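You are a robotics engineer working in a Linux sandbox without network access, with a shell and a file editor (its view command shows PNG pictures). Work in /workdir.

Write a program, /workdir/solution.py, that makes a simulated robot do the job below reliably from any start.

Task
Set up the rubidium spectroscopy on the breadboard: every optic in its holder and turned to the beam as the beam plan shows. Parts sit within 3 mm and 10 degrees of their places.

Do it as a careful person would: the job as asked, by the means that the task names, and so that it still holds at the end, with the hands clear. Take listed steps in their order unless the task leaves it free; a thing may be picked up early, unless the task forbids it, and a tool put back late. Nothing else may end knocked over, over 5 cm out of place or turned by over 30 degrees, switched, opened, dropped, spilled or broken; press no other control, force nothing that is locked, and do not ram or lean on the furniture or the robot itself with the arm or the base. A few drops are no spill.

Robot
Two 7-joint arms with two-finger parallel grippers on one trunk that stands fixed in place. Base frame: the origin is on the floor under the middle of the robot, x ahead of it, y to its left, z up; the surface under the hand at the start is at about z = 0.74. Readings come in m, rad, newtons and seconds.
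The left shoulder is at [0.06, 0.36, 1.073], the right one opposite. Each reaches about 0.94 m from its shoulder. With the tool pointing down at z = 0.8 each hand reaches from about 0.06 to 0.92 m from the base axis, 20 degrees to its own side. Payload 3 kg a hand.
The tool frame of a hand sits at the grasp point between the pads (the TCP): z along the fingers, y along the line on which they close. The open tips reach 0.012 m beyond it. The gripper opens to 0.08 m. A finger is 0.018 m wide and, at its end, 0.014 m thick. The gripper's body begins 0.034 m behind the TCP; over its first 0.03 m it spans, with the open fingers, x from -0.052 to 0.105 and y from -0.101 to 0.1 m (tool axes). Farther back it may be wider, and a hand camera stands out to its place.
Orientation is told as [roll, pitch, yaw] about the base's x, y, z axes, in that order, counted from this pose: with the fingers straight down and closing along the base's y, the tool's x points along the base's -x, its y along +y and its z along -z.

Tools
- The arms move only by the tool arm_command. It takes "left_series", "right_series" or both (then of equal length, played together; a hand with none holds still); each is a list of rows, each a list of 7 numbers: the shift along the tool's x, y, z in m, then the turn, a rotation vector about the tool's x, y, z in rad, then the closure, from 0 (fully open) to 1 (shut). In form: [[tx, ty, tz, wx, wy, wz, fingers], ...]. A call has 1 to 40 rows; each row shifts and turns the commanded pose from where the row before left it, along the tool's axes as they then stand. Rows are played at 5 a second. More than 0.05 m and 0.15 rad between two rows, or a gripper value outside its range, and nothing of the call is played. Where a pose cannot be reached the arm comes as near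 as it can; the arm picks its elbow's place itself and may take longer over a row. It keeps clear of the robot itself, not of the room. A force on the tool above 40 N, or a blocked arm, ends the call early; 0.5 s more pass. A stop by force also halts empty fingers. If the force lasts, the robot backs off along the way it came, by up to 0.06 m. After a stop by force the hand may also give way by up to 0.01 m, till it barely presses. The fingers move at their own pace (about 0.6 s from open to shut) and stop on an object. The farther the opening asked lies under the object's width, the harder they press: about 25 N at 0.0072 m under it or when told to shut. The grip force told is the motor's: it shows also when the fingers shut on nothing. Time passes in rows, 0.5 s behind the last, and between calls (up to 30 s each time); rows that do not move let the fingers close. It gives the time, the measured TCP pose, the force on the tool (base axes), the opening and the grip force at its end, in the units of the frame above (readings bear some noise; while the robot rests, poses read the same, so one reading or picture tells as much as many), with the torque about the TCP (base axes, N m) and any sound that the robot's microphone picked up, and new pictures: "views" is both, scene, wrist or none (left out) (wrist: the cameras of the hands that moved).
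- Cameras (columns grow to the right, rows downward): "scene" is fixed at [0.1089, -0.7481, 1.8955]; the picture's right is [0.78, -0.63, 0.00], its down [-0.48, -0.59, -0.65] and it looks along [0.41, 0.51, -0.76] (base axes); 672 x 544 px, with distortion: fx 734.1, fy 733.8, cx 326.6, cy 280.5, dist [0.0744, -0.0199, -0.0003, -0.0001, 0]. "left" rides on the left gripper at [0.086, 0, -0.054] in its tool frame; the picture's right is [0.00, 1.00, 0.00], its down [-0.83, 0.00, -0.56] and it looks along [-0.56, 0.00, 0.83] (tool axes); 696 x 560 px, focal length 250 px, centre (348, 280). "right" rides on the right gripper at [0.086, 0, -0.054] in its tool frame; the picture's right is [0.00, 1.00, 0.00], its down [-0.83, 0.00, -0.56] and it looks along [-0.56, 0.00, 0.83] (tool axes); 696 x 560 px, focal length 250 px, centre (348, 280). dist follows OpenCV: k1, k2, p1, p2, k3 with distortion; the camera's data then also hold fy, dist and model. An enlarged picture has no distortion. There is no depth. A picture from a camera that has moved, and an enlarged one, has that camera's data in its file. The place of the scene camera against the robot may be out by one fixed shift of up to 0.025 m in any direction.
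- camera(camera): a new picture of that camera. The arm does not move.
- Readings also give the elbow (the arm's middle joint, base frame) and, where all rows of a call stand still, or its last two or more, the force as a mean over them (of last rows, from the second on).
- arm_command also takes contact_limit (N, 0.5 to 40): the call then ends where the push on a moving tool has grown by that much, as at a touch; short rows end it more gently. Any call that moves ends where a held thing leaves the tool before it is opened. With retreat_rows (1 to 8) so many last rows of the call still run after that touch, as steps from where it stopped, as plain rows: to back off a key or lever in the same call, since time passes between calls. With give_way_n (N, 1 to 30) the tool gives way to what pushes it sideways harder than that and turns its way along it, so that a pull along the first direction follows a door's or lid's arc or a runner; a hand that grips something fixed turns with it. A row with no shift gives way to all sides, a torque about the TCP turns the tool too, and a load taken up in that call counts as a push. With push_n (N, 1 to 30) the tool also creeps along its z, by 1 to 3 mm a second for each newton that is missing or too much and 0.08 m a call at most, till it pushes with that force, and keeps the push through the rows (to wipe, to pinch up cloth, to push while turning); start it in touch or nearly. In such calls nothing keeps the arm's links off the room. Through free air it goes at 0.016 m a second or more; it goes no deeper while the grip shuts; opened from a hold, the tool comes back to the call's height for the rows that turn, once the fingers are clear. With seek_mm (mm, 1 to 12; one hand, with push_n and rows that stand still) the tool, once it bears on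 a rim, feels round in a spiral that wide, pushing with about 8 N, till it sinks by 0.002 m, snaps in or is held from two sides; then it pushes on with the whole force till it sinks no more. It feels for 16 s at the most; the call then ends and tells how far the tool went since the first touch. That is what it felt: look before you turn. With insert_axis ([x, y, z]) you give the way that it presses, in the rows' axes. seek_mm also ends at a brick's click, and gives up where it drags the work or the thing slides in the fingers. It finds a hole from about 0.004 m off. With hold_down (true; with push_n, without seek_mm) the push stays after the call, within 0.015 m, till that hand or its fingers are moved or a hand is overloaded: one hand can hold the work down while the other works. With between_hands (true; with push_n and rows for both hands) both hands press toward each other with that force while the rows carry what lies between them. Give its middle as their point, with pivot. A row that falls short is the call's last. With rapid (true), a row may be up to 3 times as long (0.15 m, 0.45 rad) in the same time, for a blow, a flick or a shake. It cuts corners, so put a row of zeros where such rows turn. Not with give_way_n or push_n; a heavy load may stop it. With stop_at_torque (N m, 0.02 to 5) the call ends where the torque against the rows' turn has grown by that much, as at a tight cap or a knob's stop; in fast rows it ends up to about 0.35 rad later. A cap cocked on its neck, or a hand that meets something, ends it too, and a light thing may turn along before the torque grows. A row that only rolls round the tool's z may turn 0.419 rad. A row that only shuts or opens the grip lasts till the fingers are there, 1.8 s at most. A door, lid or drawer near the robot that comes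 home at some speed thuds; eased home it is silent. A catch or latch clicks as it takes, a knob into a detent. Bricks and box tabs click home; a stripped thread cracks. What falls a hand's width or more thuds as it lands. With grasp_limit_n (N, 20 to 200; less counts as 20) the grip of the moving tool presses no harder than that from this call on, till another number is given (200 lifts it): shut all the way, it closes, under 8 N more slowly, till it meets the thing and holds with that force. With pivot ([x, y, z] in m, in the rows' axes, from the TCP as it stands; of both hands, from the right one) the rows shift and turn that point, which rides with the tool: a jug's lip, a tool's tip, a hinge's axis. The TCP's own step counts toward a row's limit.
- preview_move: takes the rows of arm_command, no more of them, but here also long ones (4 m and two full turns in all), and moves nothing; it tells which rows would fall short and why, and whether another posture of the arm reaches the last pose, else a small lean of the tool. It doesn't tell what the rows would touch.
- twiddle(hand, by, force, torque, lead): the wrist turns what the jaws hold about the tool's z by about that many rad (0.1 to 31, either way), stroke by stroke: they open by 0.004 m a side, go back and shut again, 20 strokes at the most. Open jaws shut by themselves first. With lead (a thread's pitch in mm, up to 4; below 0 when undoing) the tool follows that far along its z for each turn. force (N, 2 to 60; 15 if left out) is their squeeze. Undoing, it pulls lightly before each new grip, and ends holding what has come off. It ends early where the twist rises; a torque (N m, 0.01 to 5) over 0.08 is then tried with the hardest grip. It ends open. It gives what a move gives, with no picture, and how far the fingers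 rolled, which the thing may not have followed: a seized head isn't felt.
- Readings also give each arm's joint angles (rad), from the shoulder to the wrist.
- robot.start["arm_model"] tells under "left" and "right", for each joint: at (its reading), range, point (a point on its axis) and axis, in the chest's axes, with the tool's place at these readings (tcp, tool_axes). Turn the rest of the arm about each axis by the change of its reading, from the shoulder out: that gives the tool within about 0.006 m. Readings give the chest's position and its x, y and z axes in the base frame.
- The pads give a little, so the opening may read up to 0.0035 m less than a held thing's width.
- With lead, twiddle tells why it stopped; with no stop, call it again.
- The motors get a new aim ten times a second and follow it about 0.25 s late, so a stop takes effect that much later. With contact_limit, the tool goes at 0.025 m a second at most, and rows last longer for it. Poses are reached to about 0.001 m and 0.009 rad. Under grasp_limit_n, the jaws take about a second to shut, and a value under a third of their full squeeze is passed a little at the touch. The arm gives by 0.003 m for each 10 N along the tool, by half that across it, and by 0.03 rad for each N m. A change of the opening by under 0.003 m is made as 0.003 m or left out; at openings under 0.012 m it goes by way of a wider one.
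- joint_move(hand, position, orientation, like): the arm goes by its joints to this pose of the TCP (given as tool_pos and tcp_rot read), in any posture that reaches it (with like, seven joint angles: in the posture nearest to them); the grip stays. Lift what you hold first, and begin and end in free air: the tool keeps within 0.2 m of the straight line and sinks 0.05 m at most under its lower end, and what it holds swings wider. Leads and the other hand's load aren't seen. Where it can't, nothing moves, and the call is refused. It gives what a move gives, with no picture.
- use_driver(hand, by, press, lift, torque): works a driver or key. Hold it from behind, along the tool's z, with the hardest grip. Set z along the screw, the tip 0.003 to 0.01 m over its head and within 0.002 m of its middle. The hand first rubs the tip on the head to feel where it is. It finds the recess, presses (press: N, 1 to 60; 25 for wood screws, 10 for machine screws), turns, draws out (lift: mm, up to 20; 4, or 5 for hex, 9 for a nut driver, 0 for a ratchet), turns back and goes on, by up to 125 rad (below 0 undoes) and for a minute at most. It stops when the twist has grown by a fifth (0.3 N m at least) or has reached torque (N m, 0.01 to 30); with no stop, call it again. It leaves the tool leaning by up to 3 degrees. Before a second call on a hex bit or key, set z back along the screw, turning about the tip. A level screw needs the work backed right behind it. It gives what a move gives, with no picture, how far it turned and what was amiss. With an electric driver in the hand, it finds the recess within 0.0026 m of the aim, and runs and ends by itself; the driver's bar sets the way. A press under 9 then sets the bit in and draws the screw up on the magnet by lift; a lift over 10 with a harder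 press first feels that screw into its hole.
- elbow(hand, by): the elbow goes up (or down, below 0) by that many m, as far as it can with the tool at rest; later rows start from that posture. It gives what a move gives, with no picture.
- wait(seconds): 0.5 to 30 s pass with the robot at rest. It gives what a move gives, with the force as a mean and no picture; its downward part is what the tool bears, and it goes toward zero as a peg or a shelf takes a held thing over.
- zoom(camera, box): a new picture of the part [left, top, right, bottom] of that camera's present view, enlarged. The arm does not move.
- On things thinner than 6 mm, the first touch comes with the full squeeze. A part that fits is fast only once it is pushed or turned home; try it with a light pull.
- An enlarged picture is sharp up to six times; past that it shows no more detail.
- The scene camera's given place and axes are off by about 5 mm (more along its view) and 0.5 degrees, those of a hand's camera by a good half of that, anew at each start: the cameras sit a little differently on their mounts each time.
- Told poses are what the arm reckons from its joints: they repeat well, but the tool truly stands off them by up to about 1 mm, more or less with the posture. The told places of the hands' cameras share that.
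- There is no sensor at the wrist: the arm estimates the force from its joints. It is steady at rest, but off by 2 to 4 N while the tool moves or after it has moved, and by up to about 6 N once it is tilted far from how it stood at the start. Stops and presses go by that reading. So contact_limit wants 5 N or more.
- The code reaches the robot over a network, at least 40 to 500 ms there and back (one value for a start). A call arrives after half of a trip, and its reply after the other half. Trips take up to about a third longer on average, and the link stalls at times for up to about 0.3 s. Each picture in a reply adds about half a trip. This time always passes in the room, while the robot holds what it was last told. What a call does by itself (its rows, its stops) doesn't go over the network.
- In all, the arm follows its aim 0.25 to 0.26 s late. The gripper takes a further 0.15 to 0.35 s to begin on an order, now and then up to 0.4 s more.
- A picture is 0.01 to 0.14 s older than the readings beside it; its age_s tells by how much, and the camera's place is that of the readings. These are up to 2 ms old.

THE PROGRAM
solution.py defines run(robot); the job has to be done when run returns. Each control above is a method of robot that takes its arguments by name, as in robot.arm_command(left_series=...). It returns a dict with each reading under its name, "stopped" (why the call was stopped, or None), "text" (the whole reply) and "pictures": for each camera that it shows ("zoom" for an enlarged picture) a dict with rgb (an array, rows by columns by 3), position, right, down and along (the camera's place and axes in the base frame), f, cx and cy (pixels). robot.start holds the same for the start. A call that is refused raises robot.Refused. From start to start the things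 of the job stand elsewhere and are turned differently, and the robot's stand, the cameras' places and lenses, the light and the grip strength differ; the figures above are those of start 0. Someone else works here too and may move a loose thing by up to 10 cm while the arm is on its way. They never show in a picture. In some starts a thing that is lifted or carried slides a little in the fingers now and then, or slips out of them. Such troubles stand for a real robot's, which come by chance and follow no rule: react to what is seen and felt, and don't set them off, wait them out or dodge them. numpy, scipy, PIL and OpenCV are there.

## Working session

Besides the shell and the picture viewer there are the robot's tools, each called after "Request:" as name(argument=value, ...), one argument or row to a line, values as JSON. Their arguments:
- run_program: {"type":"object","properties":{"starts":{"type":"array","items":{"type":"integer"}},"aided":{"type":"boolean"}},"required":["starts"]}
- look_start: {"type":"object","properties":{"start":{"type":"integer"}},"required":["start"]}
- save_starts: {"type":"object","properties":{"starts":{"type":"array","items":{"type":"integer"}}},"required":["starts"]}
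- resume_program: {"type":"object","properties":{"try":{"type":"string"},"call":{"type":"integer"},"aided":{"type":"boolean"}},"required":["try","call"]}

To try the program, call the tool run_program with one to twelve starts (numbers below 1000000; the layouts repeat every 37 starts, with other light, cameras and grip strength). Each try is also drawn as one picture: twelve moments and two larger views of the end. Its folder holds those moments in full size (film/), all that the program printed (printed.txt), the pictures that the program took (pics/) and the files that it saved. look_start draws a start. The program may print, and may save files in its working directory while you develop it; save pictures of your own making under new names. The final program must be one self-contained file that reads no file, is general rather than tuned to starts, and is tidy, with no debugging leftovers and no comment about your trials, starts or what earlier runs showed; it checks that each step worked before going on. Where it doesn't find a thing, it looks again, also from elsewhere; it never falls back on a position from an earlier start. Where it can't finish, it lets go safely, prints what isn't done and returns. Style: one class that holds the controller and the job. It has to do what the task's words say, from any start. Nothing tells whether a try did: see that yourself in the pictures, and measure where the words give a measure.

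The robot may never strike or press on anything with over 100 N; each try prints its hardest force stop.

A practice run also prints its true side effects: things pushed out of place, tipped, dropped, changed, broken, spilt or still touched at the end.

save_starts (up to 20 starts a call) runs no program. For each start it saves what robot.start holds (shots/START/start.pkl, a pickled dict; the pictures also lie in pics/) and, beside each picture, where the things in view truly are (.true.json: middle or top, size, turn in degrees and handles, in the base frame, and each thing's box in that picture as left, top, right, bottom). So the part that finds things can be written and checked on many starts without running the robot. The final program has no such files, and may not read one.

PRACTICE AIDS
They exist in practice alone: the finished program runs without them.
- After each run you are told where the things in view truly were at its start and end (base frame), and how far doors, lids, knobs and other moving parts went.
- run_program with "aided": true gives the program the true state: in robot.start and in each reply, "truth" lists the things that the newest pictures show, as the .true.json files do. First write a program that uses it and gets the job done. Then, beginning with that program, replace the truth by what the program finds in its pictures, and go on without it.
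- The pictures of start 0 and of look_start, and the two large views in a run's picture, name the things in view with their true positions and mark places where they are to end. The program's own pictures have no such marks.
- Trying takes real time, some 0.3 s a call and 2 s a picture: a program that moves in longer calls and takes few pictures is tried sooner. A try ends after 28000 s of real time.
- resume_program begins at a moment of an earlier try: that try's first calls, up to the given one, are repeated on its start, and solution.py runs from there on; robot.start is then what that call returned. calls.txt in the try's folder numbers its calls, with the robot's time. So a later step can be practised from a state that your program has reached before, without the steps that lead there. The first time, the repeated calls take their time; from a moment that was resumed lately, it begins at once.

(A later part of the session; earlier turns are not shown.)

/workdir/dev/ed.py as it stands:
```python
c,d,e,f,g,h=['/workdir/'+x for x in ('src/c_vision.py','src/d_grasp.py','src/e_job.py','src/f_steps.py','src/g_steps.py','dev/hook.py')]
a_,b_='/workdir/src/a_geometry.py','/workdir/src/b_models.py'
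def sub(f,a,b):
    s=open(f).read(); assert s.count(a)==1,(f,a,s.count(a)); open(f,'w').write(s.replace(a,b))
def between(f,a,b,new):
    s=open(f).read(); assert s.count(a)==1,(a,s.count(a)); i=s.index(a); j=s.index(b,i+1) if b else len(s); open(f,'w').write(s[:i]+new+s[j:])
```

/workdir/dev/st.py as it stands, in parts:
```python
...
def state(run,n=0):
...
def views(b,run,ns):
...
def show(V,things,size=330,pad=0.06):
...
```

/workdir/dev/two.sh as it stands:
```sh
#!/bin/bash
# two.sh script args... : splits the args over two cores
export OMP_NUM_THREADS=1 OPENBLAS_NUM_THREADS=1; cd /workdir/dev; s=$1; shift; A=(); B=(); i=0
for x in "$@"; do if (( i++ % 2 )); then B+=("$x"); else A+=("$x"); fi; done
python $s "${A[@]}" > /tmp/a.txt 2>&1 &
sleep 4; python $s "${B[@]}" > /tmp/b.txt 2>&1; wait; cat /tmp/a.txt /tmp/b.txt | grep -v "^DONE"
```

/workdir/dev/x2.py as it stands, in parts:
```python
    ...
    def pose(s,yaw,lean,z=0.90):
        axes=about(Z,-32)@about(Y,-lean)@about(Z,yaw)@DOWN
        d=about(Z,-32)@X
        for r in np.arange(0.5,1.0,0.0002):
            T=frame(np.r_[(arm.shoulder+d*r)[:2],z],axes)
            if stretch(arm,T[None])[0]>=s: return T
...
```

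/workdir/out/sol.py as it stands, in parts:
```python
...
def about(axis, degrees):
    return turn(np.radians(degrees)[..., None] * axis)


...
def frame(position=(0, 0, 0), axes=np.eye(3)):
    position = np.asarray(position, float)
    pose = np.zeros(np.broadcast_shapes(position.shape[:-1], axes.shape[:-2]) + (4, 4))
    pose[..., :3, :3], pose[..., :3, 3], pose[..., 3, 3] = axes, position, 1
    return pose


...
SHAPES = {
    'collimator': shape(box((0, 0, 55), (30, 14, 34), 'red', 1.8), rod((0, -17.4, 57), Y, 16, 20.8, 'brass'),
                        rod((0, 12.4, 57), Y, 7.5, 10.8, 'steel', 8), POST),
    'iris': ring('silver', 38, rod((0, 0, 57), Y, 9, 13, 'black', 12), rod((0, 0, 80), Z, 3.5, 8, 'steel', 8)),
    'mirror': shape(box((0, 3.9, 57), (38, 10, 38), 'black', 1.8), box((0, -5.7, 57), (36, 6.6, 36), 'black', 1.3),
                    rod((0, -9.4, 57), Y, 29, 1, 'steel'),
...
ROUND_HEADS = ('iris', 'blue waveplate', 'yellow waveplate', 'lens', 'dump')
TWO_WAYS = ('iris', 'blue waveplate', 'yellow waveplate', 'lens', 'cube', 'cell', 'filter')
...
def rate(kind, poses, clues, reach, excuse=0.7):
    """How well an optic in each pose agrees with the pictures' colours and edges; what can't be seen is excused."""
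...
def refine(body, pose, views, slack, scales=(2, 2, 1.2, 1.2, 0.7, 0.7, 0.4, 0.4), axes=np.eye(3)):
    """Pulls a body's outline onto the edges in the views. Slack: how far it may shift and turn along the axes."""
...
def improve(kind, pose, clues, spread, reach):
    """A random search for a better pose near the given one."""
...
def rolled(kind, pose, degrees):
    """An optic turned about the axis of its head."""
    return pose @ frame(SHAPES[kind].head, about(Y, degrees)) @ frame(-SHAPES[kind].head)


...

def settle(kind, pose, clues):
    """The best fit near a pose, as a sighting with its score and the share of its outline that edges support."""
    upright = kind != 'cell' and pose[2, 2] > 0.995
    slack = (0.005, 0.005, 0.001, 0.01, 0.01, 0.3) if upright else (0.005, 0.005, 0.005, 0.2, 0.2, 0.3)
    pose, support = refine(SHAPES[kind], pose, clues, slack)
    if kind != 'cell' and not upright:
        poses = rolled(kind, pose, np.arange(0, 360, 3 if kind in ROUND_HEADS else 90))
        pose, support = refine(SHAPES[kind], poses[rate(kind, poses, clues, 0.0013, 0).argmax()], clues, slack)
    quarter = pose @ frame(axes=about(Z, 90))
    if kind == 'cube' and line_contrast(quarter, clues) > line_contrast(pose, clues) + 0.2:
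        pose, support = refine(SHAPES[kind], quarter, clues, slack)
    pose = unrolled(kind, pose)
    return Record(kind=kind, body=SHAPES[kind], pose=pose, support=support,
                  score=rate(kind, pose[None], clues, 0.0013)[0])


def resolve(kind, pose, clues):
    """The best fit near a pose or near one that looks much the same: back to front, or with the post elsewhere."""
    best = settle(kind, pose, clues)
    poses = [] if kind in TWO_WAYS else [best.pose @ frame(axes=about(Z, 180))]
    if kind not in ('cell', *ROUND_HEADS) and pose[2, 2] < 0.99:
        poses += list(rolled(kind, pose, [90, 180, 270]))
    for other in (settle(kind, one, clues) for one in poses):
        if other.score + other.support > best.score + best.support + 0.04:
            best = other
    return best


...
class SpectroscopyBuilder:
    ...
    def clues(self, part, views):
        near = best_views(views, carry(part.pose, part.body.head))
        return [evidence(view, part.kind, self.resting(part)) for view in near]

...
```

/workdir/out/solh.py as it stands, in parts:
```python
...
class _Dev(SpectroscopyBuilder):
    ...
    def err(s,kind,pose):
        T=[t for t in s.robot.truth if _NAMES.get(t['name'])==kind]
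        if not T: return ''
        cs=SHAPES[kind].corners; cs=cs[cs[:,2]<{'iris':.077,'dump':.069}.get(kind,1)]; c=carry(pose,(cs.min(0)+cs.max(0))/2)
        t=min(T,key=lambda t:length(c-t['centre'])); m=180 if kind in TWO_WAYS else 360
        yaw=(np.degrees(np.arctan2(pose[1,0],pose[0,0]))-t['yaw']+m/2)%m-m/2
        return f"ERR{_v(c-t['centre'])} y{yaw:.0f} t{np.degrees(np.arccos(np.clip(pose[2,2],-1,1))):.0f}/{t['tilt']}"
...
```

```bash
cd /workdir; cat /tmp/top.txt | head -12; cat > dev/odd.sh <<'E'
#!/bin/bash
# odd.sh RUN... : the unusual lines of the logs
for s in "$@"; do echo == $s; grep -v "  meas\|  seat\|  load s0.[4-9]\|  home\|  grip True\|  put\|  check\|  route\|STOPPED.*sank\|SEEK.*sank\|NO ROOM\|LET GO\|HOME.* c[01]\.\|STOCK\|socket.* c[01]\.\|UNTANGLE\|TEXT\|touch.* [0-2]\.[0-9]) F" /workdir/runs/$s/log.txt | sed 's/arm_command stopped in row//; s/ [0-9]*r\]/]/' | cut -c1-115; done
E
chmod +x dev/odd.sh; dev/odd.sh 023_start51 023_start54 023_start52
```

```text
top - 20:08:41 up 13:23,  0 users,  load average: 8.48, 3.75, 1.94
Tasks: 114 total, 11 running, 103 sleep, 0 d-sleep, 0 stopped, 0 zombie
%Cpu(s): 72.4 us,  0.0 sy,  3.4 ni,  0.0 id,  0.0 wa,  0.0 hi,  0.0 si, 24.1 st 
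MiB Mem :   3984.7 total,    302.9 free,   3366.7 used,    557.5 buff/cache     
MiB Swap:      0.0 total,      0.0 free,      0.0 used.    618.1 avail Mem 

  PID USER      PR  NI    VIRT    RES    SHR S  %CPU  %MEM     TIME+ COMMAND
10627 agent     20   0  842340 422148  61784 R  18.6  10.3   0:27.45 python3.13
10655 agent     20   0  815560 395500  61924 R  18.6   9.7   0:16.65 python3.13
10668 agent     20   0  835092 414848  61728 R  18.6  10.2   0:17.47 python3.13
10607 agent     20   0  837448 417176  61828 R  13.9  10.2   0:28.38 python3.13
10621 agent     20   0  838548 418460  62008 R  13.9  10.3   0:29.33 python3.13
== 023_start51
[30 49s] MOVE cell>floor right c6.5 w70 g79 lean30/30 from(863.7 -32.8 751.8) t81
[40 98s]   MISHAP (2.0 -0.7 2.2) gap78.5 None
[40 98s]   LOOK AGAIN ['(863.0 -32.0 752.6)'] False
[49 116s]   GONE cell 4 sc-0.30 sup0.14 ERR(12.0 21.0 -0.4) y32 t0/23
[49 116s]    now cell (851.4 -53.5 752.5) up1.00 s0.51 new ERR(0.4 -0.5 -0.5) y-0 t0/23
[49 116s]   grip False gap78.5 F0.0
[72 180s] MOVE cell>floor right c5.7 w70 g79 lean30/30 from(851.4 -53.5 752.5) t46
[91 238s]   DOUBT cell 1 0.15 ERR(-0.2 7.4 1.0) y3 t0/45
[91 238s]   GONE cell 1 sc0.11 sup0.31 ERR(-1.0 6.1 0.4) y1 t0/45
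[91 238s]   LOOK AGAIN ['(775.0 -470.9 752.4)'] False
[99 249s]    now cell (776.5 -476.2 751.6) up1.00 s0.51 shifted ERR(0.5 0.8 -0.4) y1 t1/45
[99 249s] MOVE mirror>floor right c4.1 w38 g53 lean40/37 from(543.4 -194.5 788.4) t34
[118 308s]   LOOK AGAIN ['(757.9 -163.1 772.1)'] False
[126 321s]    now mirror (766.3 -111.6 770.1) up-0.04 s0.49 shifted ERR(-2.7 0.8 -1.5) y16 t92/90
[148 363s] MOVE mirror>socket right c4.5 w18 g34 lean36/60 from(766.3 -111.6 770.1) t3
[161 394s] STOPPED  24 (right hand): the held thing left the tool; the commanded pose is now the measured one
[164 398s]   LOOK AGAIN ['(736.9 -258.2 753.0)'] False
[172 408s]    now mirror (850.5 -243.1 749.2) up-0.01 s0.53 new ERR(0.7 -0.1 -0.9) y0 t90/90
[172 408s] MOVE mirror>floor right c3.7 w38 g53 lean15/15 from(850.5 -243.1 749.2) t23
[258 618s]   SEEK (-0.4 1.5 -21.6) 
[275 647s] STOPPED  5 (left hand): the held thing left the tool; the commanded pose is now the measured one
[278 651s]   LOOK AGAIN ['(781.2 252.0 753.0)'] False
[286 662s]    now mirror (824.0 248.0 744.4) up0.47 s0.51 new ERR(-0.2 -1.8 0.1) y-2 t62/62
[309 723s] MOVE mirror>socket left c3.9 w18 g44 lean28/60 from(824.0 248.0 744.4) t6
[543 1199s] STOPPED  10 (right hand): the held thing left the tool; the commanded pose is now the measured one
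[546 1203s]   LOOK AGAIN ['(715.9 -184.1 753.0)'] False
[554 1212s]    now mirror (725.9 -207.6 794.8) up-0.40 s0.50 new ERR(-0.5 0.5 0.6) y-0 t114/113
[554 1212s] MOVE mirror>floor right c4.5 w38 g53 lean31/37 from(725.9 -207.6 794.8) t20
[576 1281s]   LOOK AGAIN ['(847.8 -363.1 758.9)'] False
[584 1295s]    now mirror (852.3 -314.7 759.4) up-0.05 s0.50 shifted ERR(-4.7 -0.2 0.5) y21 t93/90
[584 1295s] MOVE mirror>socket right c3.7 w18 g34 lean37/60 from(852.3 -314.7 759.4) t2
[610 1361s]   GONE mirror 1 sc-0.21 sup0.20 ERR(12.6 -35.9 18.9) y-164 t0/90
[610 1361s]   LOOK AGAIN ['(692.3 -329.2 801.9)'] False
[618 1372s]   GONE mirror 4 sc-0.42 sup0.11 ERR(12.6 -35.9 18.9) y-164 t0/90
[618 1372s]    now mirror (708.5 -309.5 770.5) up-0.00 s0.41 new ERR(0.2 0.1 0.4) y-178 t90/90
[618 1372s] MOVE mirror>HOME left c5.1 w18 g34 lean30/60 from(708.5 -309.5 770.5) t5
[624 1400s] PREVIEW left hand would fall short: row 5 (row 5: the arm is stretched; short by 0.011 m and 0.0 rad; a
[625 1400s] PREVIEW left hand would fall short: row 5 (row 5: the arm is stretched; short by 0.011 m and 0.0 rad; a
[648 1452s] MOVE mirror>socket right c3.9 w18 g34 lean44/45 from(707.8 -310.1 768.4) t2
[661 1485s] STOPPED  24 (right hand): the held thing left the tool; the commanded pose is now the measured one
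[664 1490s]   LOOK AGAIN ['(724.8 -412.2 753.0)'] False
[672 1502s]    now mirror (759.6 -443.4 759.0) up-0.00 s0.42 new ERR(1.1 -0.6 -0.1) y40 t90/90
[672 1502s] MOVE mirror>socket right c5.4 w18 g34 lean30/60 from(759.6 -443.4 759.0) t3
[688 1546s]   touch (-0.8 -0.3 51.6) F [-2.0, 1.5, 1.6] None
[688 1546s]   LOWER FAILED
[688 1546s]   LOOK AGAIN ['(693.5 -330.0 750.9)'] False
== 023_start54
[53 105s] MOVE cell>floor right c0.7 w25 g40 lean15/15 from(493.2 -205.3 765.1) t22
[110 220s]   SEEK (-4.9 0.3 -18.0) 
[138 260s] DRAG lens left lean30 at(701.8 -75.3 767.3) by(0.0 50.0 0.0) t107
[144 306s]   touch (-0.4 0.1 8.9) F [0.4, -1.2, 2.0] stopped in row 3 (left hand): the force 
[147 312s]   LOOK AGAIN ['(722.0 -58.4 747.7)'] False
[156 329s]   GONE lens 4 sc-0.29 sup0.18 ERR(1.1 -46.4 0.9) y12 t86/91
[156 329s]    now lens (680.0 -12.5 744.5) up0.01 s0.43 new ERR(1.3 -0.9 -1.2) y-1 t90/91
[156 329s] MOVE lens>floor right c4.2 w38 g52 lean30/30 from(680.0 -12.5 744.5) t65
[177 408s] MOVE lens>socket right c2.0 w38 g52 lean45/45 from(472.4 -517.0 746.3) t1
[185 418s]   touch (-0.3 0.8 79.8) F [-1.1, 0.2, -1.6] None
[185 418s]   MISHAP (-0.3 0.8 102.0) gap52.0 None
[185 418s]   LOOK AGAIN ['(437.3 -483.3 744.4)'] False
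[194 429s]    now lens (472.6 -518.1 745.9) up-0.01 s0.43 shifted ERR(0.8 -0.4 -0.4) y0 t90/91
[194 429s] MOVE lens>socket right c2.6 w38 g52 lean45/45 from(472.6 -518.1 745.9) t3
[225 486s]   DOUBT yellow waveplate 1 0.21 ERR(2.5 1.1 -0.2) y2 t0/0
[225 486s]   LOOK AGAIN ['(487.5 -275.9 800.4)'] False
[233 494s]    now yellow waveplate (485.8 -277.7 750.8) up1.00 s0.52 shifted ERR(0.8 -0.8 -0.4) y-1 t0/0
[233 494s]    now mirror (561.7 -349.5 751.4) up1.00 s0.49 shifted ERR(1.2 0.3 0.4) y-0 t0/0
[256 533s] MOVE lens>socket right c2.5 w38 g52 lean32/60 from(468.5 -520.3 746.4) t4
[340 677s] STOPPED  17 (right hand): the held thing left the tool; the commanded pose is now the measured one
[343 681s]   LOOK AGAIN ['(628.2 -283.0 753.0)'] False
[351 688s]    now dump (635.6 -305.7 750.6) up1.00 s0.36 new ERR(0.9 0.3 -0.3) y10 t0/0
[439 854s]   SEEK (-2.5 -0.6 -22.7) 
[457 882s] STOPPED  20 (right hand): the held thing left the tool; the commanded pose is now the measured one
[460 885s]   LOOK AGAIN ['(639.4 -159.7 753.0)'] False
[468 893s]    now yellow waveplate (692.9 -174.5 745.0) up0.16 s0.47 new ERR(0.8 -0.2 -1.1) y-1 t81/81
[468 893s] MOVE yellow waveplate>floor right c6.6 w38 g52 lean30/60 from(692.9 -174.5 745.0) t57
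[489 968s]   LOOK AGAIN ['(457.2 151.6 759.4)'] False
[498 985s]    now yellow waveplate (493.9 185.1 759.6) up-0.02 s0.47 shifted ERR(0.6 -0.1 -0.2) y-0 t91/91
[498 985s] MOVE yellow waveplate>socket left c2.7 w38 g52 lean46/52 from(493.9 185.1 759.6) t8
[524 1060s] MOVE yellow waveplate>floor left c3.8 w38 g52 lean1/0 from(462.0 89.4 756.9) t75
[546 1132s]   LOOK AGAIN ['(607.3 -152.0 759.4)'] False
[577 1184s] MOVE yellow waveplate>HOME left c3.6 w38 g52 lean31/64 from(642.2 -187.9 759.3) t5
[582 1199s] MOVE yellow waveplate>floor left c4.4 w38 g52 lean2/0 from(642.4 -188.8 758.5) t83
[602 1262s]   LOOK AGAIN ['(697.0 448.1 746.3)'] False
[610 1272s] MOVE yellow waveplate>HOME left c3.1 w38 g52 lean31/61 from(731.3 412.3 746.1) t2
[793 1582s]   SEEK (-1.2 2.5 -21.5) 
== 023_start52
[66 139s]   touch (0.8 -0.3 8.8) F [0.6, -1.6, -1.3] stopped in row 3 (left hand): the force 
[66 139s]   LOWER FAILED
[66 139s]   LOOK AGAIN ['(597.8 334.2 751.0)'] False
[158 296s] MOVE collimator>HOME right c2.5 w16 g31 lean21/21 from(761.6 -172.2 753.1) t8
[239 435s] STOPPED  10 (left hand): the held thing left the tool; the commanded pose is now the measured one
[242 439s]   LOOK AGAIN ['(640.9 133.5 753.0)'] False
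[250 446s]    now blue waveplate (587.9 155.3 746.0) up0.12 s0.44 new ERR(1.4 -0.5 -0.6) y-1 t83/83
[250 446s] DRAG blue waveplate left lean0 at(599.3 99.8 775.9) by(-43.3 -25.0 0.0) t63
[256 486s]   touch (-0.1 -0.0 8.3) F [2.0, -2.2, 0.0] stopped in row 3 (left hand): the force 
[259 493s]   LOOK AGAIN ['(576.1 94.7 751.8)'] False
[267 500s]   DOUBT blue waveplate 4 0.32 ERR(4.5 0.9 1.7) y13 t82/91
[267 500s]   GONE blue waveplate 4 sc0.26 sup0.34 ERR(9.4 0.5 4.4) y5 t83/91
[267 500s]    now blue waveplate (581.7 156.2 745.1) up0.01 s0.43 new ERR(0.4 0.7 -0.5) y-2 t89/91
[267 500s] DRAG blue waveplate left lean0 at(588.8 99.6 764.4) by(-32.5 -56.3 0.0) t67
[272 540s]   touch (0.3 -1.3 8.4) F [0.3, -2.1, 1.2] stopped in row 3 (left hand): the force 
[275 547s]   LOOK AGAIN ['(571.6 79.0 745.7)'] False
[283 555s]   GONE blue waveplate 4 sc-0.29 sup0.13 ERR(32.4 54.7 -0.5) y-2 t89/91
[283 555s]    now blue waveplate (549.9 101.4 748.1) up-0.04 s0.48 new ERR(1.5 0.1 0.4) y-1 t92/91
```

```bash
wc -l /tmp/s1.txt; grep -c " ok " /tmp/s1.txt; grep -v " ok " /tmp/s1.txt | cut -c1-400; awk '{n=gsub(/>|DRAG/,"&"); if(n>5) print}' /tmp/s1.txt | cut -c1-420
```

```text
87 /tmp/s1.txt
87
b1027 ok yellow waveplate [42.  7. 19.] t169-3 bx0.69 dump>socket:l0.3 cell>floor:r0.2 cube>socket:l1.9(w34 l0/0) iris>socket:l0.4 yell>floor:r7.7(w13 l47/45) yell>socket:r1.8(w38 l27/60) t233
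b1031 ok lens [-45. -89.  19.] t169+1 bx0.59 yell>socket:r1.2(w12 l0/0) filt>socket:r0.1 mirr>socket:r0.1 lens>floor:r7.4(w13 l46/45) mirr>socket:r0.1 lens>socket:r2.4(w38 l31/60) t407
```

```bash
cd /workdir && awk -F'[[ ]' '$2>=584 && $2<=720' runs/023_start51/log.txt | sed 's/arm_command stopped in row//; s/ [0-9]*r\]/]/'| cut -c1-150; echo;  awk -F'[[ ]' '$2>=498 && $2<=585' runs/023_start54/log.txt | sed 's/arm_command stopped in row//; s/ [0-9]*r\]/]/'| cut -c1-150
```

```text
[584 1295s]    now mirror (852.3 -314.7 759.4) up-0.05 s0.50 shifted ERR(-4.7 -0.2 0.5) y21 t93/90
[584 1295s]   put ERR(-4.7 -0.2 0.5) y21 t93/90
[584 1295s] MOVE mirror>socket right c3.7 w18 g34 lean37/60 from(852.3 -314.7 759.4) t2
[588 1306s]   meas 2 shift (3.4 -0.3 -7.2) ERR(-2.9 -0.3 -2.4) y2 t87/90 c3.6
[593 1316s]   meas 3 shift (0.2 -0.0 -0.7) ERR(-2.6 -0.4 -3.2) y3 t87/90 c3.6
[595 1322s]   grip True gap17.7 F42.9
[595 1322s]   route rows31 fall 23 102 102 haz28
[598 1331s]   load s0.54 d (0.0 -0.0 0.1) (0.1 0.0 -0.3) gap16.9 ERR(-5.4 -9.7 0.4) y-3 t0/6
[600 1336s]   load s0.60 d (-0.1 0.2 0.1) (0.4 -0.6 -0.7) gap16.9 ERR(-5.3 -9.5 0.8) y-2 t1/6
[600 1336s]   seat (0.0 0.0 0.0)
[603 1351s] STOPPED  2 (right hand): it sank and bears again, or is held from two sides; the commanded pose is now the measured one
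[603 1351s]   SEEK (-3.1 2.6 -24.1) ): it sank and bears again, or is held fro
[604 1352s]   home (-2.7 1.6 -4.0) F [-1.9, 0.4, 1.7]
[605 1352s]   load s0.54 d (0.6 0.2 -0.1) (0.1 1.1 0.5) gap16.9 ERR(-6.5 -11.5 -3.8) y-0 t2/8
[610 1361s]   GONE mirror 1 sc-0.21 sup0.20 ERR(12.6 -35.9 18.9) y-164 t0/90
[610 1361s]   LOOK AGAIN ['(692.3 -329.2 801.9)'] False
[618 1372s]   GONE mirror 4 sc-0.42 sup0.11 ERR(12.6 -35.9 18.9) y-164 t0/90
[618 1372s]    now mirror (708.5 -309.5 770.5) up-0.00 s0.41 new ERR(0.2 0.1 0.4) y-178 t90/90
[618 1372s]   put ERR(12.6 -35.9 18.9) y-164 t0/90
[618 1372s] MOVE mirror>HOME left c5.1 w18 g34 lean30/60 from(708.5 -309.5 770.5) t5
[623 1400s]   meas 2 shift (-0.7 -0.5 -2.1) ERR(-0.2 0.0 -1.2) y-122 t89/90 c5.3
[624 1400s] PREVIEW left hand would fall short: row 5 (row 5: the arm is stretched; short by 0.011 m and 0.0 rad; another posture of the arm reaches t
[625 1400s] PREVIEW left hand would fall short: row 5 (row 5: the arm is stretched; short by 0.011 m and 0.0 rad; another posture of the arm reaches t
[625 1400s] MOVE mirror>HOME right c0.6 w38 g53 lean0/0 from(541.7 -317.7 751.0) t7
[628 1415s]   meas 1 shift (-0.4 -0.8 -0.0) ERR(0.3 0.6 -0.1) y0 t0/0 c0.6
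[633 1421s]   meas 2 shift (0.2 -0.0 0.6) ERR(0.5 0.6 0.5) y0 t0/0 c0.6
[635 1426s]   grip True gap37.7 F43.2
[635 1426s]   route rows26 fall 52 69 64 haz31
[638 1435s]   load s0.66 d (-1.1 -0.0 -0.0) (-0.3 -0.4 -0.0) gap37.7 ERR(1.6 -2.5 0.7) y0 t1/1
[640 1438s]   load s0.74 d (-0.0 -0.0 -0.0) (-0.1 0.0 0.1) gap37.7 ERR(1.5 -2.4 0.0) y-0 t0/0
[640 1438s]   seat (0.8 -0.5 0.0)
[643 1446s]   home (-0.7 0.2 0.4) F [-0.4, 0.1, 1.1]
[644 1446s]   load s0.74 d (0.1 -0.0 -0.1) (-0.1 0.2 -0.2) gap37.7 ERR(1.6 -1.9 0.6) y0 t0/0
[648 1452s]   put ERR(0.2 -1.8 0.0) y-0 t0/0
[648 1452s] MOVE mirror>socket right c3.9 w18 g34 lean44/45 from(707.8 -310.1 768.4) t2
[652 1463s]   meas 2 shift (0.4 1.2 1.3) ERR(-0.2 0.6 -0.3) y78 t90/90 c3.8
[657 1472s]   meas 3 shift (-0.3 0.4 -0.3) ERR(-0.4 0.9 -0.4) y-155 t90/90 c3.8
[659 1477s]   grip True gap17.7 F43.1
[659 1477s]   route rows21 fall 52 53 52 haz10
[661 1485s] STOPPED  24 (right hand): the held thing left the tool; the commanded pose is now the measured one
[661 1485s]   NO ROOM right (48.2 -73.8 -83.0) [0.035, 0.742, -0.339, 1.95, -1.07, -0.429, -0.054]
[662 1486s]   LET GO mirror gap0.0 (724.6 -412.3 831.0)
[664 1490s]   LOOK AGAIN ['(724.8 -412.2 753.0)'] False
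[672 1502s]    now mirror (759.6 -443.4 759.0) up-0.00 s0.42 new ERR(1.1 -0.6 -0.1) y40 t90/90
[672 1502s] MOVE mirror>socket right c5.4 w18 g34 lean30/60 from(759.6 -443.4 759.0) t3
[677 1521s]   meas 2 shift (-0.3 -0.2 0.2) ERR(1.0 -0.9 0.1) y173 t90/90 c5.4
[682 1532s]   meas 3 shift (0.2 0.1 0.3) ERR(0.9 -0.8 0.3) y47 t90/90 c5.4
[684 1537s]   grip True gap17.4 F42.7
[684 1537s]   route rows15 fall 32 97 97 haz25
[687 1543s]   load s0.58 d (-1.2 -0.0 -0.3) (-0.1 -0.5 -0.1) gap17.4 ERR(-0.4 0.1 0.4) y-0 t1/1
[688 1546s]   touch (-0.8 -0.3 51.6) F [-2.0, 1.5, 1.6] None
[688 1546s]   LOWER FAILED
[688 1546s]   LOOK AGAIN ['(693.5 -330.0 750.9)'] False
[699 1565s]   load s0.61 d (-0.2 0.0 0.1) (-0.1 -0.1 -0.3) gap17.4 ERR(-0.4 -0.5 1.2) y-0 t0/0
[701 1569s]   load s0.59 d (-0.1 -0.0 -0.0) (-0.1 0.2 0.2) gap17.4 ERR(0.2 -0.7 1.1) y-0 t0/0
[703 1575s]   load s0.68 d (0.1 0.0 0.1) (-0.3 -0.2 0.2) gap17.4 ERR(0.7 0.3 1.2) y-0 t0/0
[703 1575s]   seat (-0.5 1.0 0.0)
[706 1583s]   home (-0.1 0.1 1.1) F [-1.6, 1.4, 3.1]
[707 1583s]   load s0.70 d (-0.0 0.0 0.1) (0.0 0.3 -0.2) gap17.4 ERR(-0.3 -0.2 1.0) y0 t0/0
[712 1591s]   put ERR(-0.1 -1.2 -0.1) y0 t0/0
[712 1591s] MOVE mirror>HOME right c0.1 w38 g53 lean0/0 from(541.7 -318.3 750.9) t2
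[714 1597s]   meas 1 shift (-0.1 0.2 -0.1) ERR(-0.2 -1.0 -0.2) y0 t0/0 c0.1
[719 1603s]   meas 2 shift (0.1 0.1 0.5) ERR(-0.0 -1.0 0.3) y0 t0/0 c0.1

[498 985s]    now yellow waveplate (493.9 185.1 759.6) up-0.02 s0.47 shifted ERR(0.6 -0.1 -0.2) y-0 t91/91
[498 985s]   put ERR(0.6 -0.1 -0.2) y-0 t91/91
[498 985s] MOVE yellow waveplate>socket left c2.7 w38 g52 lean46/52 from(493.9 185.1 759.6) t8
[502 996s]   meas 2 shift (-31.9 -95.7 -2.6) ERR(-11.0 -32.5 -1.7) y57 t89/91 NONE
[502 996s] MOVE blue waveplate>socket left c0.0 w38 g52 lean0/0 from(535.6 135.0 758.6) t78
[504 1029s]   meas 1 shift (-0.3 0.3 0.0) ERR(0.3 0.3 -0.5) y-0 t0/0 c0.0
[509 1034s]   meas 2 shift (-0.1 0.1 -0.0) ERR(0.2 0.3 -0.5) y-0 t0/0 c0.0
[511 1038s]   grip True gap36.6 F44.0
[511 1038s]   route rows26 fall 64 112 52 haz26
[514 1046s]   load s0.66 d (-0.8 -0.1 -0.1) (-0.1 -0.2 0.1) gap36.6 ERR(0.1 0.1 -0.5) y-0 t0/0
[516 1048s]   load s0.74 d (-0.1 -0.2 -0.0) (0.0 0.0 -0.0) gap36.6 ERR(0.5 0.9 -0.4) y-0 t0/0
[516 1048s]   seat (1.1 -0.3 -0.0)
[519 1055s]   home (0.0 -0.3 -0.1) F [1.2, 0.8, -0.5]
[520 1055s]   load s0.74 d (-0.3 -0.1 0.1) (-0.1 -0.7 -0.0) gap36.6 ERR(-0.2 0.4 -0.4) y-0 t1/2
[524 1060s]   put ERR(-0.2 0.3 -0.4) y-0 t0/0
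[524 1060s] MOVE yellow waveplate>floor left c3.8 w38 g52 lean1/0 from(462.0 89.4 756.9) t75
[528 1096s]   meas 2 shift (31.8 95.5 2.5) ERR(0.4 -0.0 -0.0) y-1 t91/91 c3.8
[533 1103s]   meas 3 shift (-0.1 -0.1 0.6) ERR(0.3 -0.1 0.2) y-1 t91/91 c3.8
[535 1107s]   grip True gap35.9 F44.5
[535 1107s]   route rows25 fall 114 114 36 haz54
[538 1115s]   load s0.64 d (-1.0 -0.1 -0.1) (0.3 0.8 -0.8) gap35.9 ERR(-0.3 -0.7 -0.1) y0 t91/89
[541 1121s]   load s0.69 d (0.0 -0.1 0.1) (0.3 0.2 -0.6) gap35.9 ERR(0.9 -0.0 0.4) y1 t90/89
[546 1132s]   LOOK AGAIN ['(607.3 -152.0 759.4)'] False
[555 1147s]   put ERR(1.0 -0.7 -0.6) y-0 t91/91
[555 1147s] MOVE mirror>socket right c0.1 w38 g53 lean0/0 from(400.6 -126.0 740.2) t7
[557 1156s]   meas 1 shift (0.2 0.4 0.0) ERR(-0.1 0.5 0.2) y-0 t0/0 c0.1
[562 1161s]   meas 2 shift (-0.2 -0.1 -0.5) ERR(-0.3 0.4 -0.3) y0 t0/0 c0.1
[564 1165s]   grip True gap37.5 F43.7
[564 1165s]   route rows11 fall 34 52 52 haz16
[567 1170s]   load s0.65 d (-1.2 -0.1 -0.2) (-0.1 -0.2 -0.4) gap37.5 ERR(-0.7 0.8 0.0) y0 t1/0
[569 1172s]   load s0.72 d (-0.1 -0.2 0.0) (0.0 0.2 -0.2) gap37.5 ERR(0.2 1.1 0.0) y0 t0/1
[569 1172s]   seat (0.2 0.0 0.0)
[572 1179s]   home (-0.2 1.0 -0.1) F [-1.7, -0.2, 0.8]
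[573 1179s]   load s0.74 d (0.1 -0.0 -0.0) (-0.1 0.1 -0.1) gap37.5 ERR(-0.1 1.3 -0.1) y1 t0/0
[577 1184s]   put ERR(-0.8 0.9 -0.2) y1 t0/0
[577 1184s] MOVE yellow waveplate>HOME left c3.6 w38 g52 lean31/64 from(642.2 -187.9 759.3) t5
[582 1199s]   meas 2 shift (0.3 -0.9 -0.8) ERR(1.2 -1.7 -1.2) y0 t91/91 NONE
[582 1199s] MOVE yellow waveplate>floor left c4.4 w38 g52 lean2/0 from(642.4 -188.8 758.5) t83
```

```bash
cd /workdir && grep -H "LET GO" runs/*/log.txt | sed -E 's/.*LET GO ([a-z ]+) gap.*/\1/' | sort | uniq -c; grep -H "LET GO cell" runs/*/log.txt | cut -c1-120; cd dev; cat > /tmp/v.py <<'E'
from st import *
run='023_start51'
b=state(run,584); p=[q for q in b.parts if q.kind=='mirror' and q.pose[2,2]<.5][0]
V=views(b,run,range(577,594)); print([v.n for v in V]); print([t for t in b.robot.truth if 'mirror' in t['name'] and t['tilt']>50])
print(np.round(p.pose,3))
show(V,[(p.body,p.pose)],size=330,pad=0.055)
E
PYTHONPATH=.:$PYTHONPATH python /tmp/v.py
```

```text
      4 blue waveplate
      2 cell
      3 collimator
      5 cube
      7 dump
      8 filter
      6 iris
     12 lens
     30 mirror
      3 photodiode
      8 yellow waveplate
runs/013_start6/log.txt:[407 924s 1366r]   LET GO cell gap0.0 (467.9 567.5 876.2)
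runs/016_start13/log.txt:[228 428s 866r]   LET GO cell gap0.0 (798.6 -74.0 884.4)
[578, 580, 582, 584, 586, 588, 593]
[{'name': 'mirror mount', 'centre': [0.86, -0.353, 0.759], 'size': [0.038, 0.034, 0.076], 'yaw': -17.0, 'tilt': 90, 'foot_top_z': [0.74, 0.778]}]
[[ 0.289  0.952 -0.1    0.852]
 [ 0.02  -0.111 -0.994 -0.315]
 [-0.957  0.286 -0.051  0.759]
 [ 0.     0.     0.     1.   ]]
```

View /workdir/out/a.png

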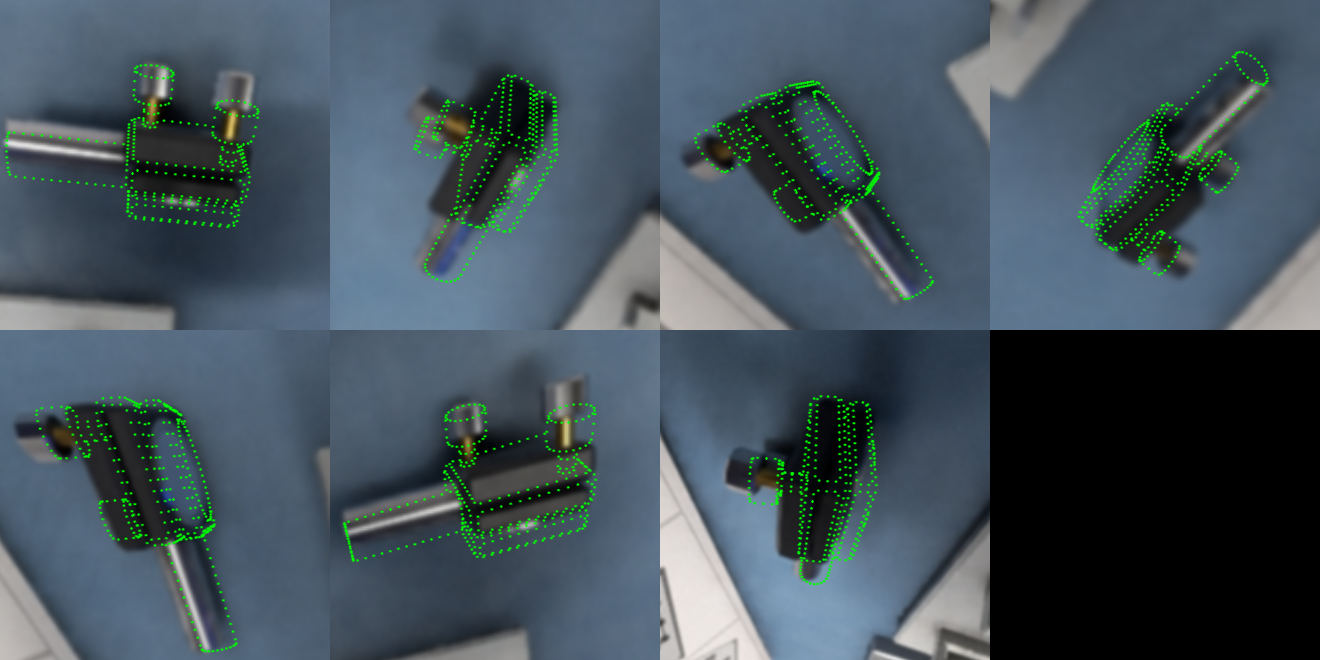

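```bash
cd /workdir/dev; cat > /tmp/v.py <<'E'
from st import *
run='023_start54'
b=state(run,498); p=[q for q in b.parts if q.kind=='yellow waveplate'][0]
V=views(b,run,range(499,503)); print([v.n for v in V])
cl=b.clues(p,V); R=np.arange(0,360,12)
print(np.round(rate(p.kind,rolled(p.kind,p.pose,R),cl,0.0013,0)*100).astype(int))
s=resolve(p.kind,p.pose,cl); print(s.score,s.support)
P,sup=refine(p.body,p.pose,cl,(0.005, 0.005, 0.005, 0.2, 0.2, 0.3)); print(rate(p.kind,P[None],cl,0.0013),sup)
print(np.round(rate(p.kind,rolled(p.kind,P,R),cl,0.0013,0)*100).astype(int))
show(V,[(p.body,p.pose),(p.body,s.pose)],size=400,pad=0.09)
run='023_start51'
b=state(run,584); p=[q for q in b.parts if q.kind=='mirror' and q.pose[2,2]<.5][0]
for ns in (range(577,585),range(585,589),range(585,594)):
    V=views(b,run,ns); cl=b.clues(p,V)
    s=resolve(p.kind,p.pose,cl); print('resolve',s.score,s.support,b.err('mirror',s.pose))
    for sp in ((.003,.1),(.004,.15),(.005,.2)):
        t=settle(p.kind,improve(p.kind,s.pose,cl,np.repeat(sp,3),0.002),cl); print('  improved',t.score,t.support,b.err('mirror',t.pose))
E
PYTHONPATH=.:$PYTHONPATH python /tmp/v.py
```

```text
[500, 502]
[26 31 27 24 24 22 25 24 29 30 28 28 28 29 29 29 27 30 24 24 25 23 26 26
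 24 22 24 24 27 28]
0.3326761005888161 0.5825814892417729
[0.32518199] 0.6446393759480372
[28 31 25 24 24 23 28 27 30 32 31 31 30 29 30 30 28 31 25 26 29 25 25 27
 26 25 26 25 26 30]
resolve 0.2683437144993833 0.3674325619885901 ERR(-4.0 -0.4 -0.6) y15 t91/90
  improved 0.4803878254810074 0.5502769095784767 ERR(-1.0 -0.6 0.4) y-24 t90/90
  improved 0.4812813410622466 0.5466608753463383 ERR(-1.0 -0.6 0.3) y-25 t90/90
  improved 0.48035146023865966 0.5452364935267741 ERR(-1.0 -0.7 0.3) y-29 t90/90
resolve 0.2684461702539769 0.3659927103745844 ERR(-2.9 -0.3 -2.4) y2 t87/90
  improved 0.46219965787472306 0.5546220602020264 ERR(-0.8 -0.6 -0.2) y-61 t89/90
  improved 0.46186915962657277 0.5538913048695352 ERR(-0.8 -0.6 -0.1) y-55 t89/90
  improved 0.4621818863347641 0.5553475410099754 ERR(-0.8 -0.6 -0.1) y-56 t89/90
resolve 0.29041215291512035 0.32544889098858115 ERR(-3.4 -0.8 -1.7) y8 t90/90
  improved 0.4823258229522737 0.5295447281326069 ERR(-1.1 -0.4 0.0) y-80 t90/90
  improved 0.4831629325738866 0.5247026612612415 ERR(-1.1 -0.4 0.0) y-82 t89/90
  improved 0.48243196305377617 0.5289424209079058 ERR(-1.1 -0.4 0.0) y-82 t90/90
```

View /workdir/out/a.png

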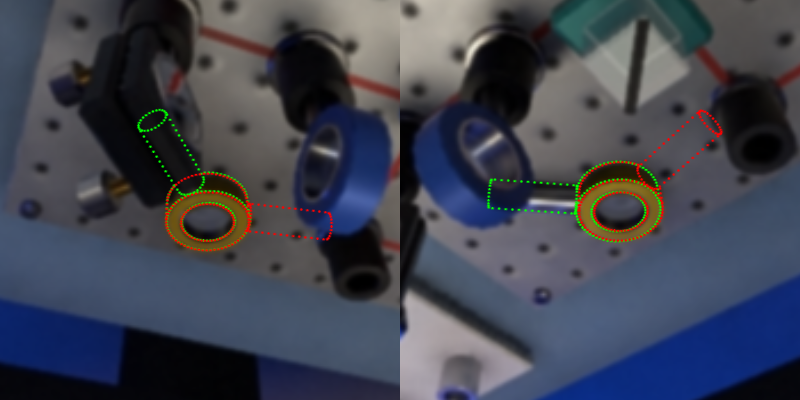

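```bash
cd /workdir/dev; cat t38.py; cat > /tmp/p.py <<'E'
from ed import *
sub(c,'''def settle(kind, pose, clues):
    """The best fit near a pose, as a sighting with its score and the share of its outline that edges support."""
''','''def settle(kind, pose, clues, loyalty=0.0):
    """The best fit near a pose, as a sighting with its score and the share of its outline that edges support.

    The post of a lying optic is sought all round its head; loyalty is a bonus for the side that the pose gives.
    """
''')
sub(c,'''        poses = rolled(kind, pose, np.arange(0, 360, 3 if kind in ROUND_HEADS else 90))
        pose, support = refine(SHAPES[kind], poses[rate(kind, poses, clues, 0.0013, 0).argmax()], clues, slack)
''','''        rolls = np.arange(-180, 180, 3 if kind in ROUND_HEADS else 90)
        poses = rolled(kind, pose, rolls)
        scores = rate(kind, poses, clues, 0.0013, 0) + loyalty * np.exp(-(rolls / 20) ** 2)
        pose, support = refine(SHAPES[kind], poses[scores.argmax()], clues, slack)
''')
sub(c,'''    best = settle(kind, pose, clues)
    poses = [] if kind in TWO_WAYS else [best.pose @ frame(axes=about(Z, 180))]
    if kind not in ('cell', *ROUND_HEADS) and pose[2, 2] < 0.99:
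        poses += list(rolled(kind, pose, [90, 180, 270]))
    for other in (settle(kind, one, clues) for one in poses):
''','''    best = settle(kind, pose, clues, 0.04)
    poses = [] if kind in TWO_WAYS else [best.pose @ frame(axes=about(Z, 180))]
    if kind == 'cell' or pose[2, 2] < 0.99:
        poses.append(improve(kind, best.pose, clues, (0.004, 0.004, 0.004, 0.15, 0.15, 0.15), 0.002))
    if kind not in ('cell', *ROUND_HEADS) and pose[2, 2] < 0.99:
        poses += list(rolled(kind, pose, [90, 180, 270]))
    for other in (settle(kind, one, clues, 0.04) for one in poses):
''')
E
PYTHONPATH=.:$PYTHONPATH python /tmp/p.py; PYTHONPATH=.:$PYTHONPATH python /tmp/v.py | grep -v improved
```

```text
# post direction of lying parts: settle from rolled starts
from st import *
import re
for run in sys.argv[1:]:
    if not os.path.exists(f'/workdir/runs/{run}/states.pkl'): continue
    L=open(f'/workdir/runs/{run}/log.txt').read().split('\n'); jobs=[]
    for i,l in enumerate(L):
        m=re.match(r'\[(\d+) .*MOVE (.*)>\w+ (\w+) .*from\((.*)\)',l)
        if m:
            n=int(m.group(1)); b=state(run,n); at=np.array(m.group(4).split(),float)*MM
            p=min(b.parts,key=lambda p:length(place(p.pose)-at))
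            if p.kind!='cell' and p.pose[2,2]<.99 and p.kind not in ROUND_HEADS: jobs.append((n,b,p))
    if not jobs: continue
    for n,(name,kw,rep) in enumerate(calls(run)):
        for n0,b,p in jobs:
            if isinstance(rep,dict) and n0-2<=n<=n0+11:
                if 'left_tool_pos' in rep: b.readings=rep
                if n>n0 and name=='camera' and len(getattr(b,'V',[]))<3:
                    if rep.get('truth') and not getattr(b,'V',[]): b.robot.truth=rep['truth']
                    k,pic=list(decode(rep)['pictures'].items())[0]; b.V=getattr(b,'V',[])+[b.view_of([a for a in b.arms if a.name==kw['camera']][0],pic)]
            if n==n0+11 and getattr(b,'V',None):
                for V in (b.V[:2],):
                    cl=b.clues(p,V); out=[]
                    for d in (0,90,180,270):
                        s=resolve(p.kind,rolled(p.kind,p.pose,d),cl); e=b.err(p.kind,s.pose)
                        v=np.array(e[4:e.index(')')].split(),float); out.append(f'{length(v):4.0f}/{s.score:.2f}')
                    print(run,n0,p.kind,len(cl),*out,flush=True)
                b.V=None
[500, 502]
[26 31 27 24 24 22 25 24 29 30 28 28 28 29 29 29 27 30 24 24 25 23 26 26
 24 22 24 24 27 28]
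0.3466601284399518 0.6509560611320829
[0.32518199] 0.6446393759480372
[28 31 25 24 24 23 28 27 30 32 31 31 30 29 30 30 28 31 25 26 29 25 25 27
 26 25 26 25 26 30]
resolve 0.4812813410622466 0.5466608753463383 ERR(-1.0 -0.6 0.3) y-25 t90/90
resolve 0.4612279889574441 0.5549109414877875 ERR(-0.8 -0.6 -0.1) y-60 t89/90
resolve 0.4831629325738866 0.5247026612612415 ERR(-1.1 -0.4 0.0) y-82 t89/90
```

```bash
cd /workdir/dev; sed -i "s/if p.kind!='cell' and p.pose\[2,2\]<.99 and p.kind not in ROUND_HEADS/if p.kind!='cell' and p.pose[2,2]<.99/" t38.py; timeout 570 ./two.sh t38.py $(ls ../runs | grep "^02[23]") | awk '{print}' | cut -c1-100
```

```text
022_start38 379 mirror 2    1/0.39    1/0.39    1/0.39    1/0.39
022_start42 239 collimator 2    2/0.50    2/0.51    2/0.50    2/0.50
022_start42 317 collimator 2    2/0.54   30/0.48    2/0.54    2/0.54
022_start42 359 collimator 2    1/0.48   29/0.39    1/0.48    1/0.48
022_start42 609 mirror 2    1/0.54    1/0.54    1/0.54    1/0.54
022_start42 637 mirror 2    3/0.44    3/0.44    3/0.44   27/0.29
022_start45 82 blue waveplate 2    2/0.47    2/0.47    1/0.46    1/0.46
023_start49 30 mirror 2    1/0.50    1/0.50    1/0.50    1/0.50
023_start49 55 mirror 2    1/0.48    1/0.47    1/0.47    1/0.47
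023_start51 99 mirror 2    2/0.50    2/0.50    2/0.50    2/0.50
023_start51 148 mirror 2    3/0.39    1/0.48    4/0.40    1/0.48
023_start51 172 mirror 2    1/0.54    1/0.54    1/0.54    1/0.54
023_start51 192 mirror 2    1/0.49    1/0.49    1/0.49    1/0.49
023_start51 309 mirror 2    2/0.46    2/0.46    2/0.46    2/0.46
023_start51 554 mirror 2    1/0.46    1/0.46    1/0.46    1/0.46
023_start51 584 mirror 2    1/0.46    1/0.46    1/0.46    1/0.47
023_start51 618 mirror 2    1/0.38    1/0.38    1/0.39   27/0.25
023_start51 648 mirror 2    1/0.43    1/0.43    1/0.43   28/0.28
023_start51 672 mirror 2    1/0.50    1/0.50    1/0.50   26/0.31
022_start40 191 photodiode 2    1/0.56    1/0.56    1/0.56    1/0.56
022_start40 238 lens 2    1/0.42    1/0.42    1/0.41    1/0.42
022_start43 30 lens 2    1/0.42    1/0.42    1/0.42    1/0.42
022_start43 77 photodiode 2    2/0.51    2/0.50    2/0.51    2/0.51
022_start47 47 cube 2    2/0.38    2/0.38    2/0.38    2/0.38
022_start47 232 cube 2    1/0.40   14/0.07    1/0.40    1/0.40
022_start47 251 cube 2    1/0.40    2/0.40    1/0.40    1/0.40
022_start47 255 cube 2    1/0.40    1/0.40    1/0.40    1/0.40
022_start47 274 cube 2    1/0.39    1/0.38    1/0.38    1/0.38
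022_start47 278 cube 2    1/0.34    1/0.36    1/0.34    1/0.34
022_start47 305 cube 2    2/0.45    2/0.45    2/0.45    2/0.45
022_start47 332 cube 2    1/0.37    1/0.37    1/0.37    1/0.37
022_start47 351 cube 2    2/0.30    2/0.30    2/0.30    2/0.30
022_start47 355 cube 2    2/0.35    2/0.35    2/0.35    2/0.35
022_start47 382 cube 2    1/0.44    1/0.44    1/0.44    1/0.44
022_start47 453 dump 2    1/0.48    1/0.48    1/0.48    1/0.48
022_start47 500 dump 2    2/0.51    1/0.49    2/0.51   32/0.40
022_start47 624 yellow waveplate 2    0/0.44    0/0.44    0/0.44    0/0.44
022_start47 799 lens 2    1/0.43    1/0.43    1/0.43    1/0.43
022_start78 459 filter 2    1/0.47    1/0.47    1/0.47    1/0.47
022_start78 478 filter 2    1/0.43    1/0.43    1/0.43    1/0.43
022_start78 502 filter 2    0/0.50    0/0.50    0/0.50    0/0.50
022_start78 522 filter 2    1/0.42    1/0.42    1/0.42    1/0.42
022_start78 546 filter 2    1/0.51    1/0.51    1/0.51    1/0.51
022_start78 571 filter 2    1/0.47    1/0.47    1/0.47    1/0.47
023_start50 54 mirror 2    2/0.51    2/0.51    2/0.51    2/0.51
023_start50 73 mirror 2    1/0.52    1/0.52    1/0.52    1/0.52
023_start52 283 blue waveplate 2    1/0.42    1/0.41    1/0.42    1/0.41
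023_start54 156 lens 2    2/0.39    2/0.39    2/0.39    2/0.36
023_start54 177 lens 2    2/0.37    2/0.37    2/0.38    2/0.38
023_start54 194 lens 2    1/0.36    1/0.36    2/0.33    1/0.31
023_start54 256 lens 2    2/0.40    2/0.39    1/0.40    1/0.40
023_start54 468 yellow waveplate 2    1/0.50    1/0.50    1/0.50    1/0.50
023_start54 498 yellow waveplate 2    2/0.35   29/0.34   39/0.31   27/0.29
023_start54 524 yellow waveplate 2    0/0.54    0/0.54    0/0.54    0/0.54
023_start54 577 yellow waveplate 2    2/0.47    2/0.47    2/0.47    2/0.47
023_start54 582 yellow waveplate 2    2/0.47    2/0.47    2/0.46    2/0.47
023_start54 610 yellow waveplate 2    1/0.46    1/0.46    1/0.46    1/0.45
```

```bash
cd /workdir && dev/odd.sh 023_start49 023_start50 023_start53 023_start55 023_start56; awk -F'[[ ]' '$2>=52 && $2<=85' runs/023_start52/log.txt | sed 's/arm_command stopped in row//; s/ [0-9]*r\]/]/'| cut -c1-150
```

```text
== 023_start49
== 023_start50
[42 108s] STOPPED  17 (left hand): the held thing left the tool; the commanded pose is now the measured one
[45 112s]   LOOK AGAIN ['(523.3 -123.8 753.0)'] False
[54 127s]    now mirror (546.3 -125.2 755.1) up0.01 s0.53 new ERR(-0.0 -0.8 -1.0) y1 t89/90
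[54 127s] MOVE mirror>floor right c3.2 w38 g53 lean24/0 from(546.3 -125.2 755.1) t38
== 023_start53
== 023_start55
[333 621s]   SEEK (-1.0 -3.5 -18.4) 
[431 779s] MOVE mirror>HOME left c2.2 w18 g34 lean0/0 from(725.0 288.3 753.2) t2
== 023_start56
[53 125s] MOVE cube>socket left c2.1 w34 g49 lean0/0 from(606.0 147.6 753.6) t6
[75 168s] MOVE cell>floor right c0.6 w25 g40 lean15/15 from(678.8 -116.2 765.6) t9
[53 115s]   put ERR(0.2 0.4 0.0) y1 t0/0
[53 115s] MOVE cube>socket left c1.9 w34 g49 lean0/0 from(705.4 128.3 753.9) t6
[55 118s]   meas 1 shift (1.3 -0.6 -0.1) ERR(1.7 -0.4 1.2) y-0 t0/0 c1.9
[60 123s]   meas 2 shift (0.0 0.0 -0.1) ERR(1.7 -0.4 1.1) y-0 t0/0 c1.9
[62 128s]   grip True gap33.7 F23.1
[62 128s]   route rows21 fall 64 95 95 haz62
[65 135s]   load s0.42 d (-0.7 0.1 0.2) (-0.2 -0.3 -0.1) gap33.7 ERR(0.4 -0.3 0.3) y-0 t0/1
[66 139s]   touch (0.8 -0.3 8.8) F [0.6, -1.6, -1.3] stopped in row 3 (left hand): the force 
[66 139s]   LOWER FAILED
[66 139s]   LOOK AGAIN ['(597.8 334.2 751.0)'] False
[77 152s]   load s0.44 d (-1.2 0.5 8.6) (-0.1 8.2 0.4) gap33.5 ERR(-0.4 -1.8 -0.3) y-0 t8/7
[80 157s]   load s0.61 d (-0.1 0.5 -0.1) (-0.1 -0.3 0.3) gap33.5 ERR(2.4 -0.7 -0.5) y-1 t0/1
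[82 162s]   load s0.65 d (0.1 0.2 -0.2) (0.2 -0.2 0.1) gap33.5 ERR(2.7 -0.9 -0.4) y-1 t0/1
[82 162s]   seat (0.6 0.7 0.0)
[85 168s]   home (0.1 -0.6 0.6) F [-0.9, -2.1, 0.8]
```

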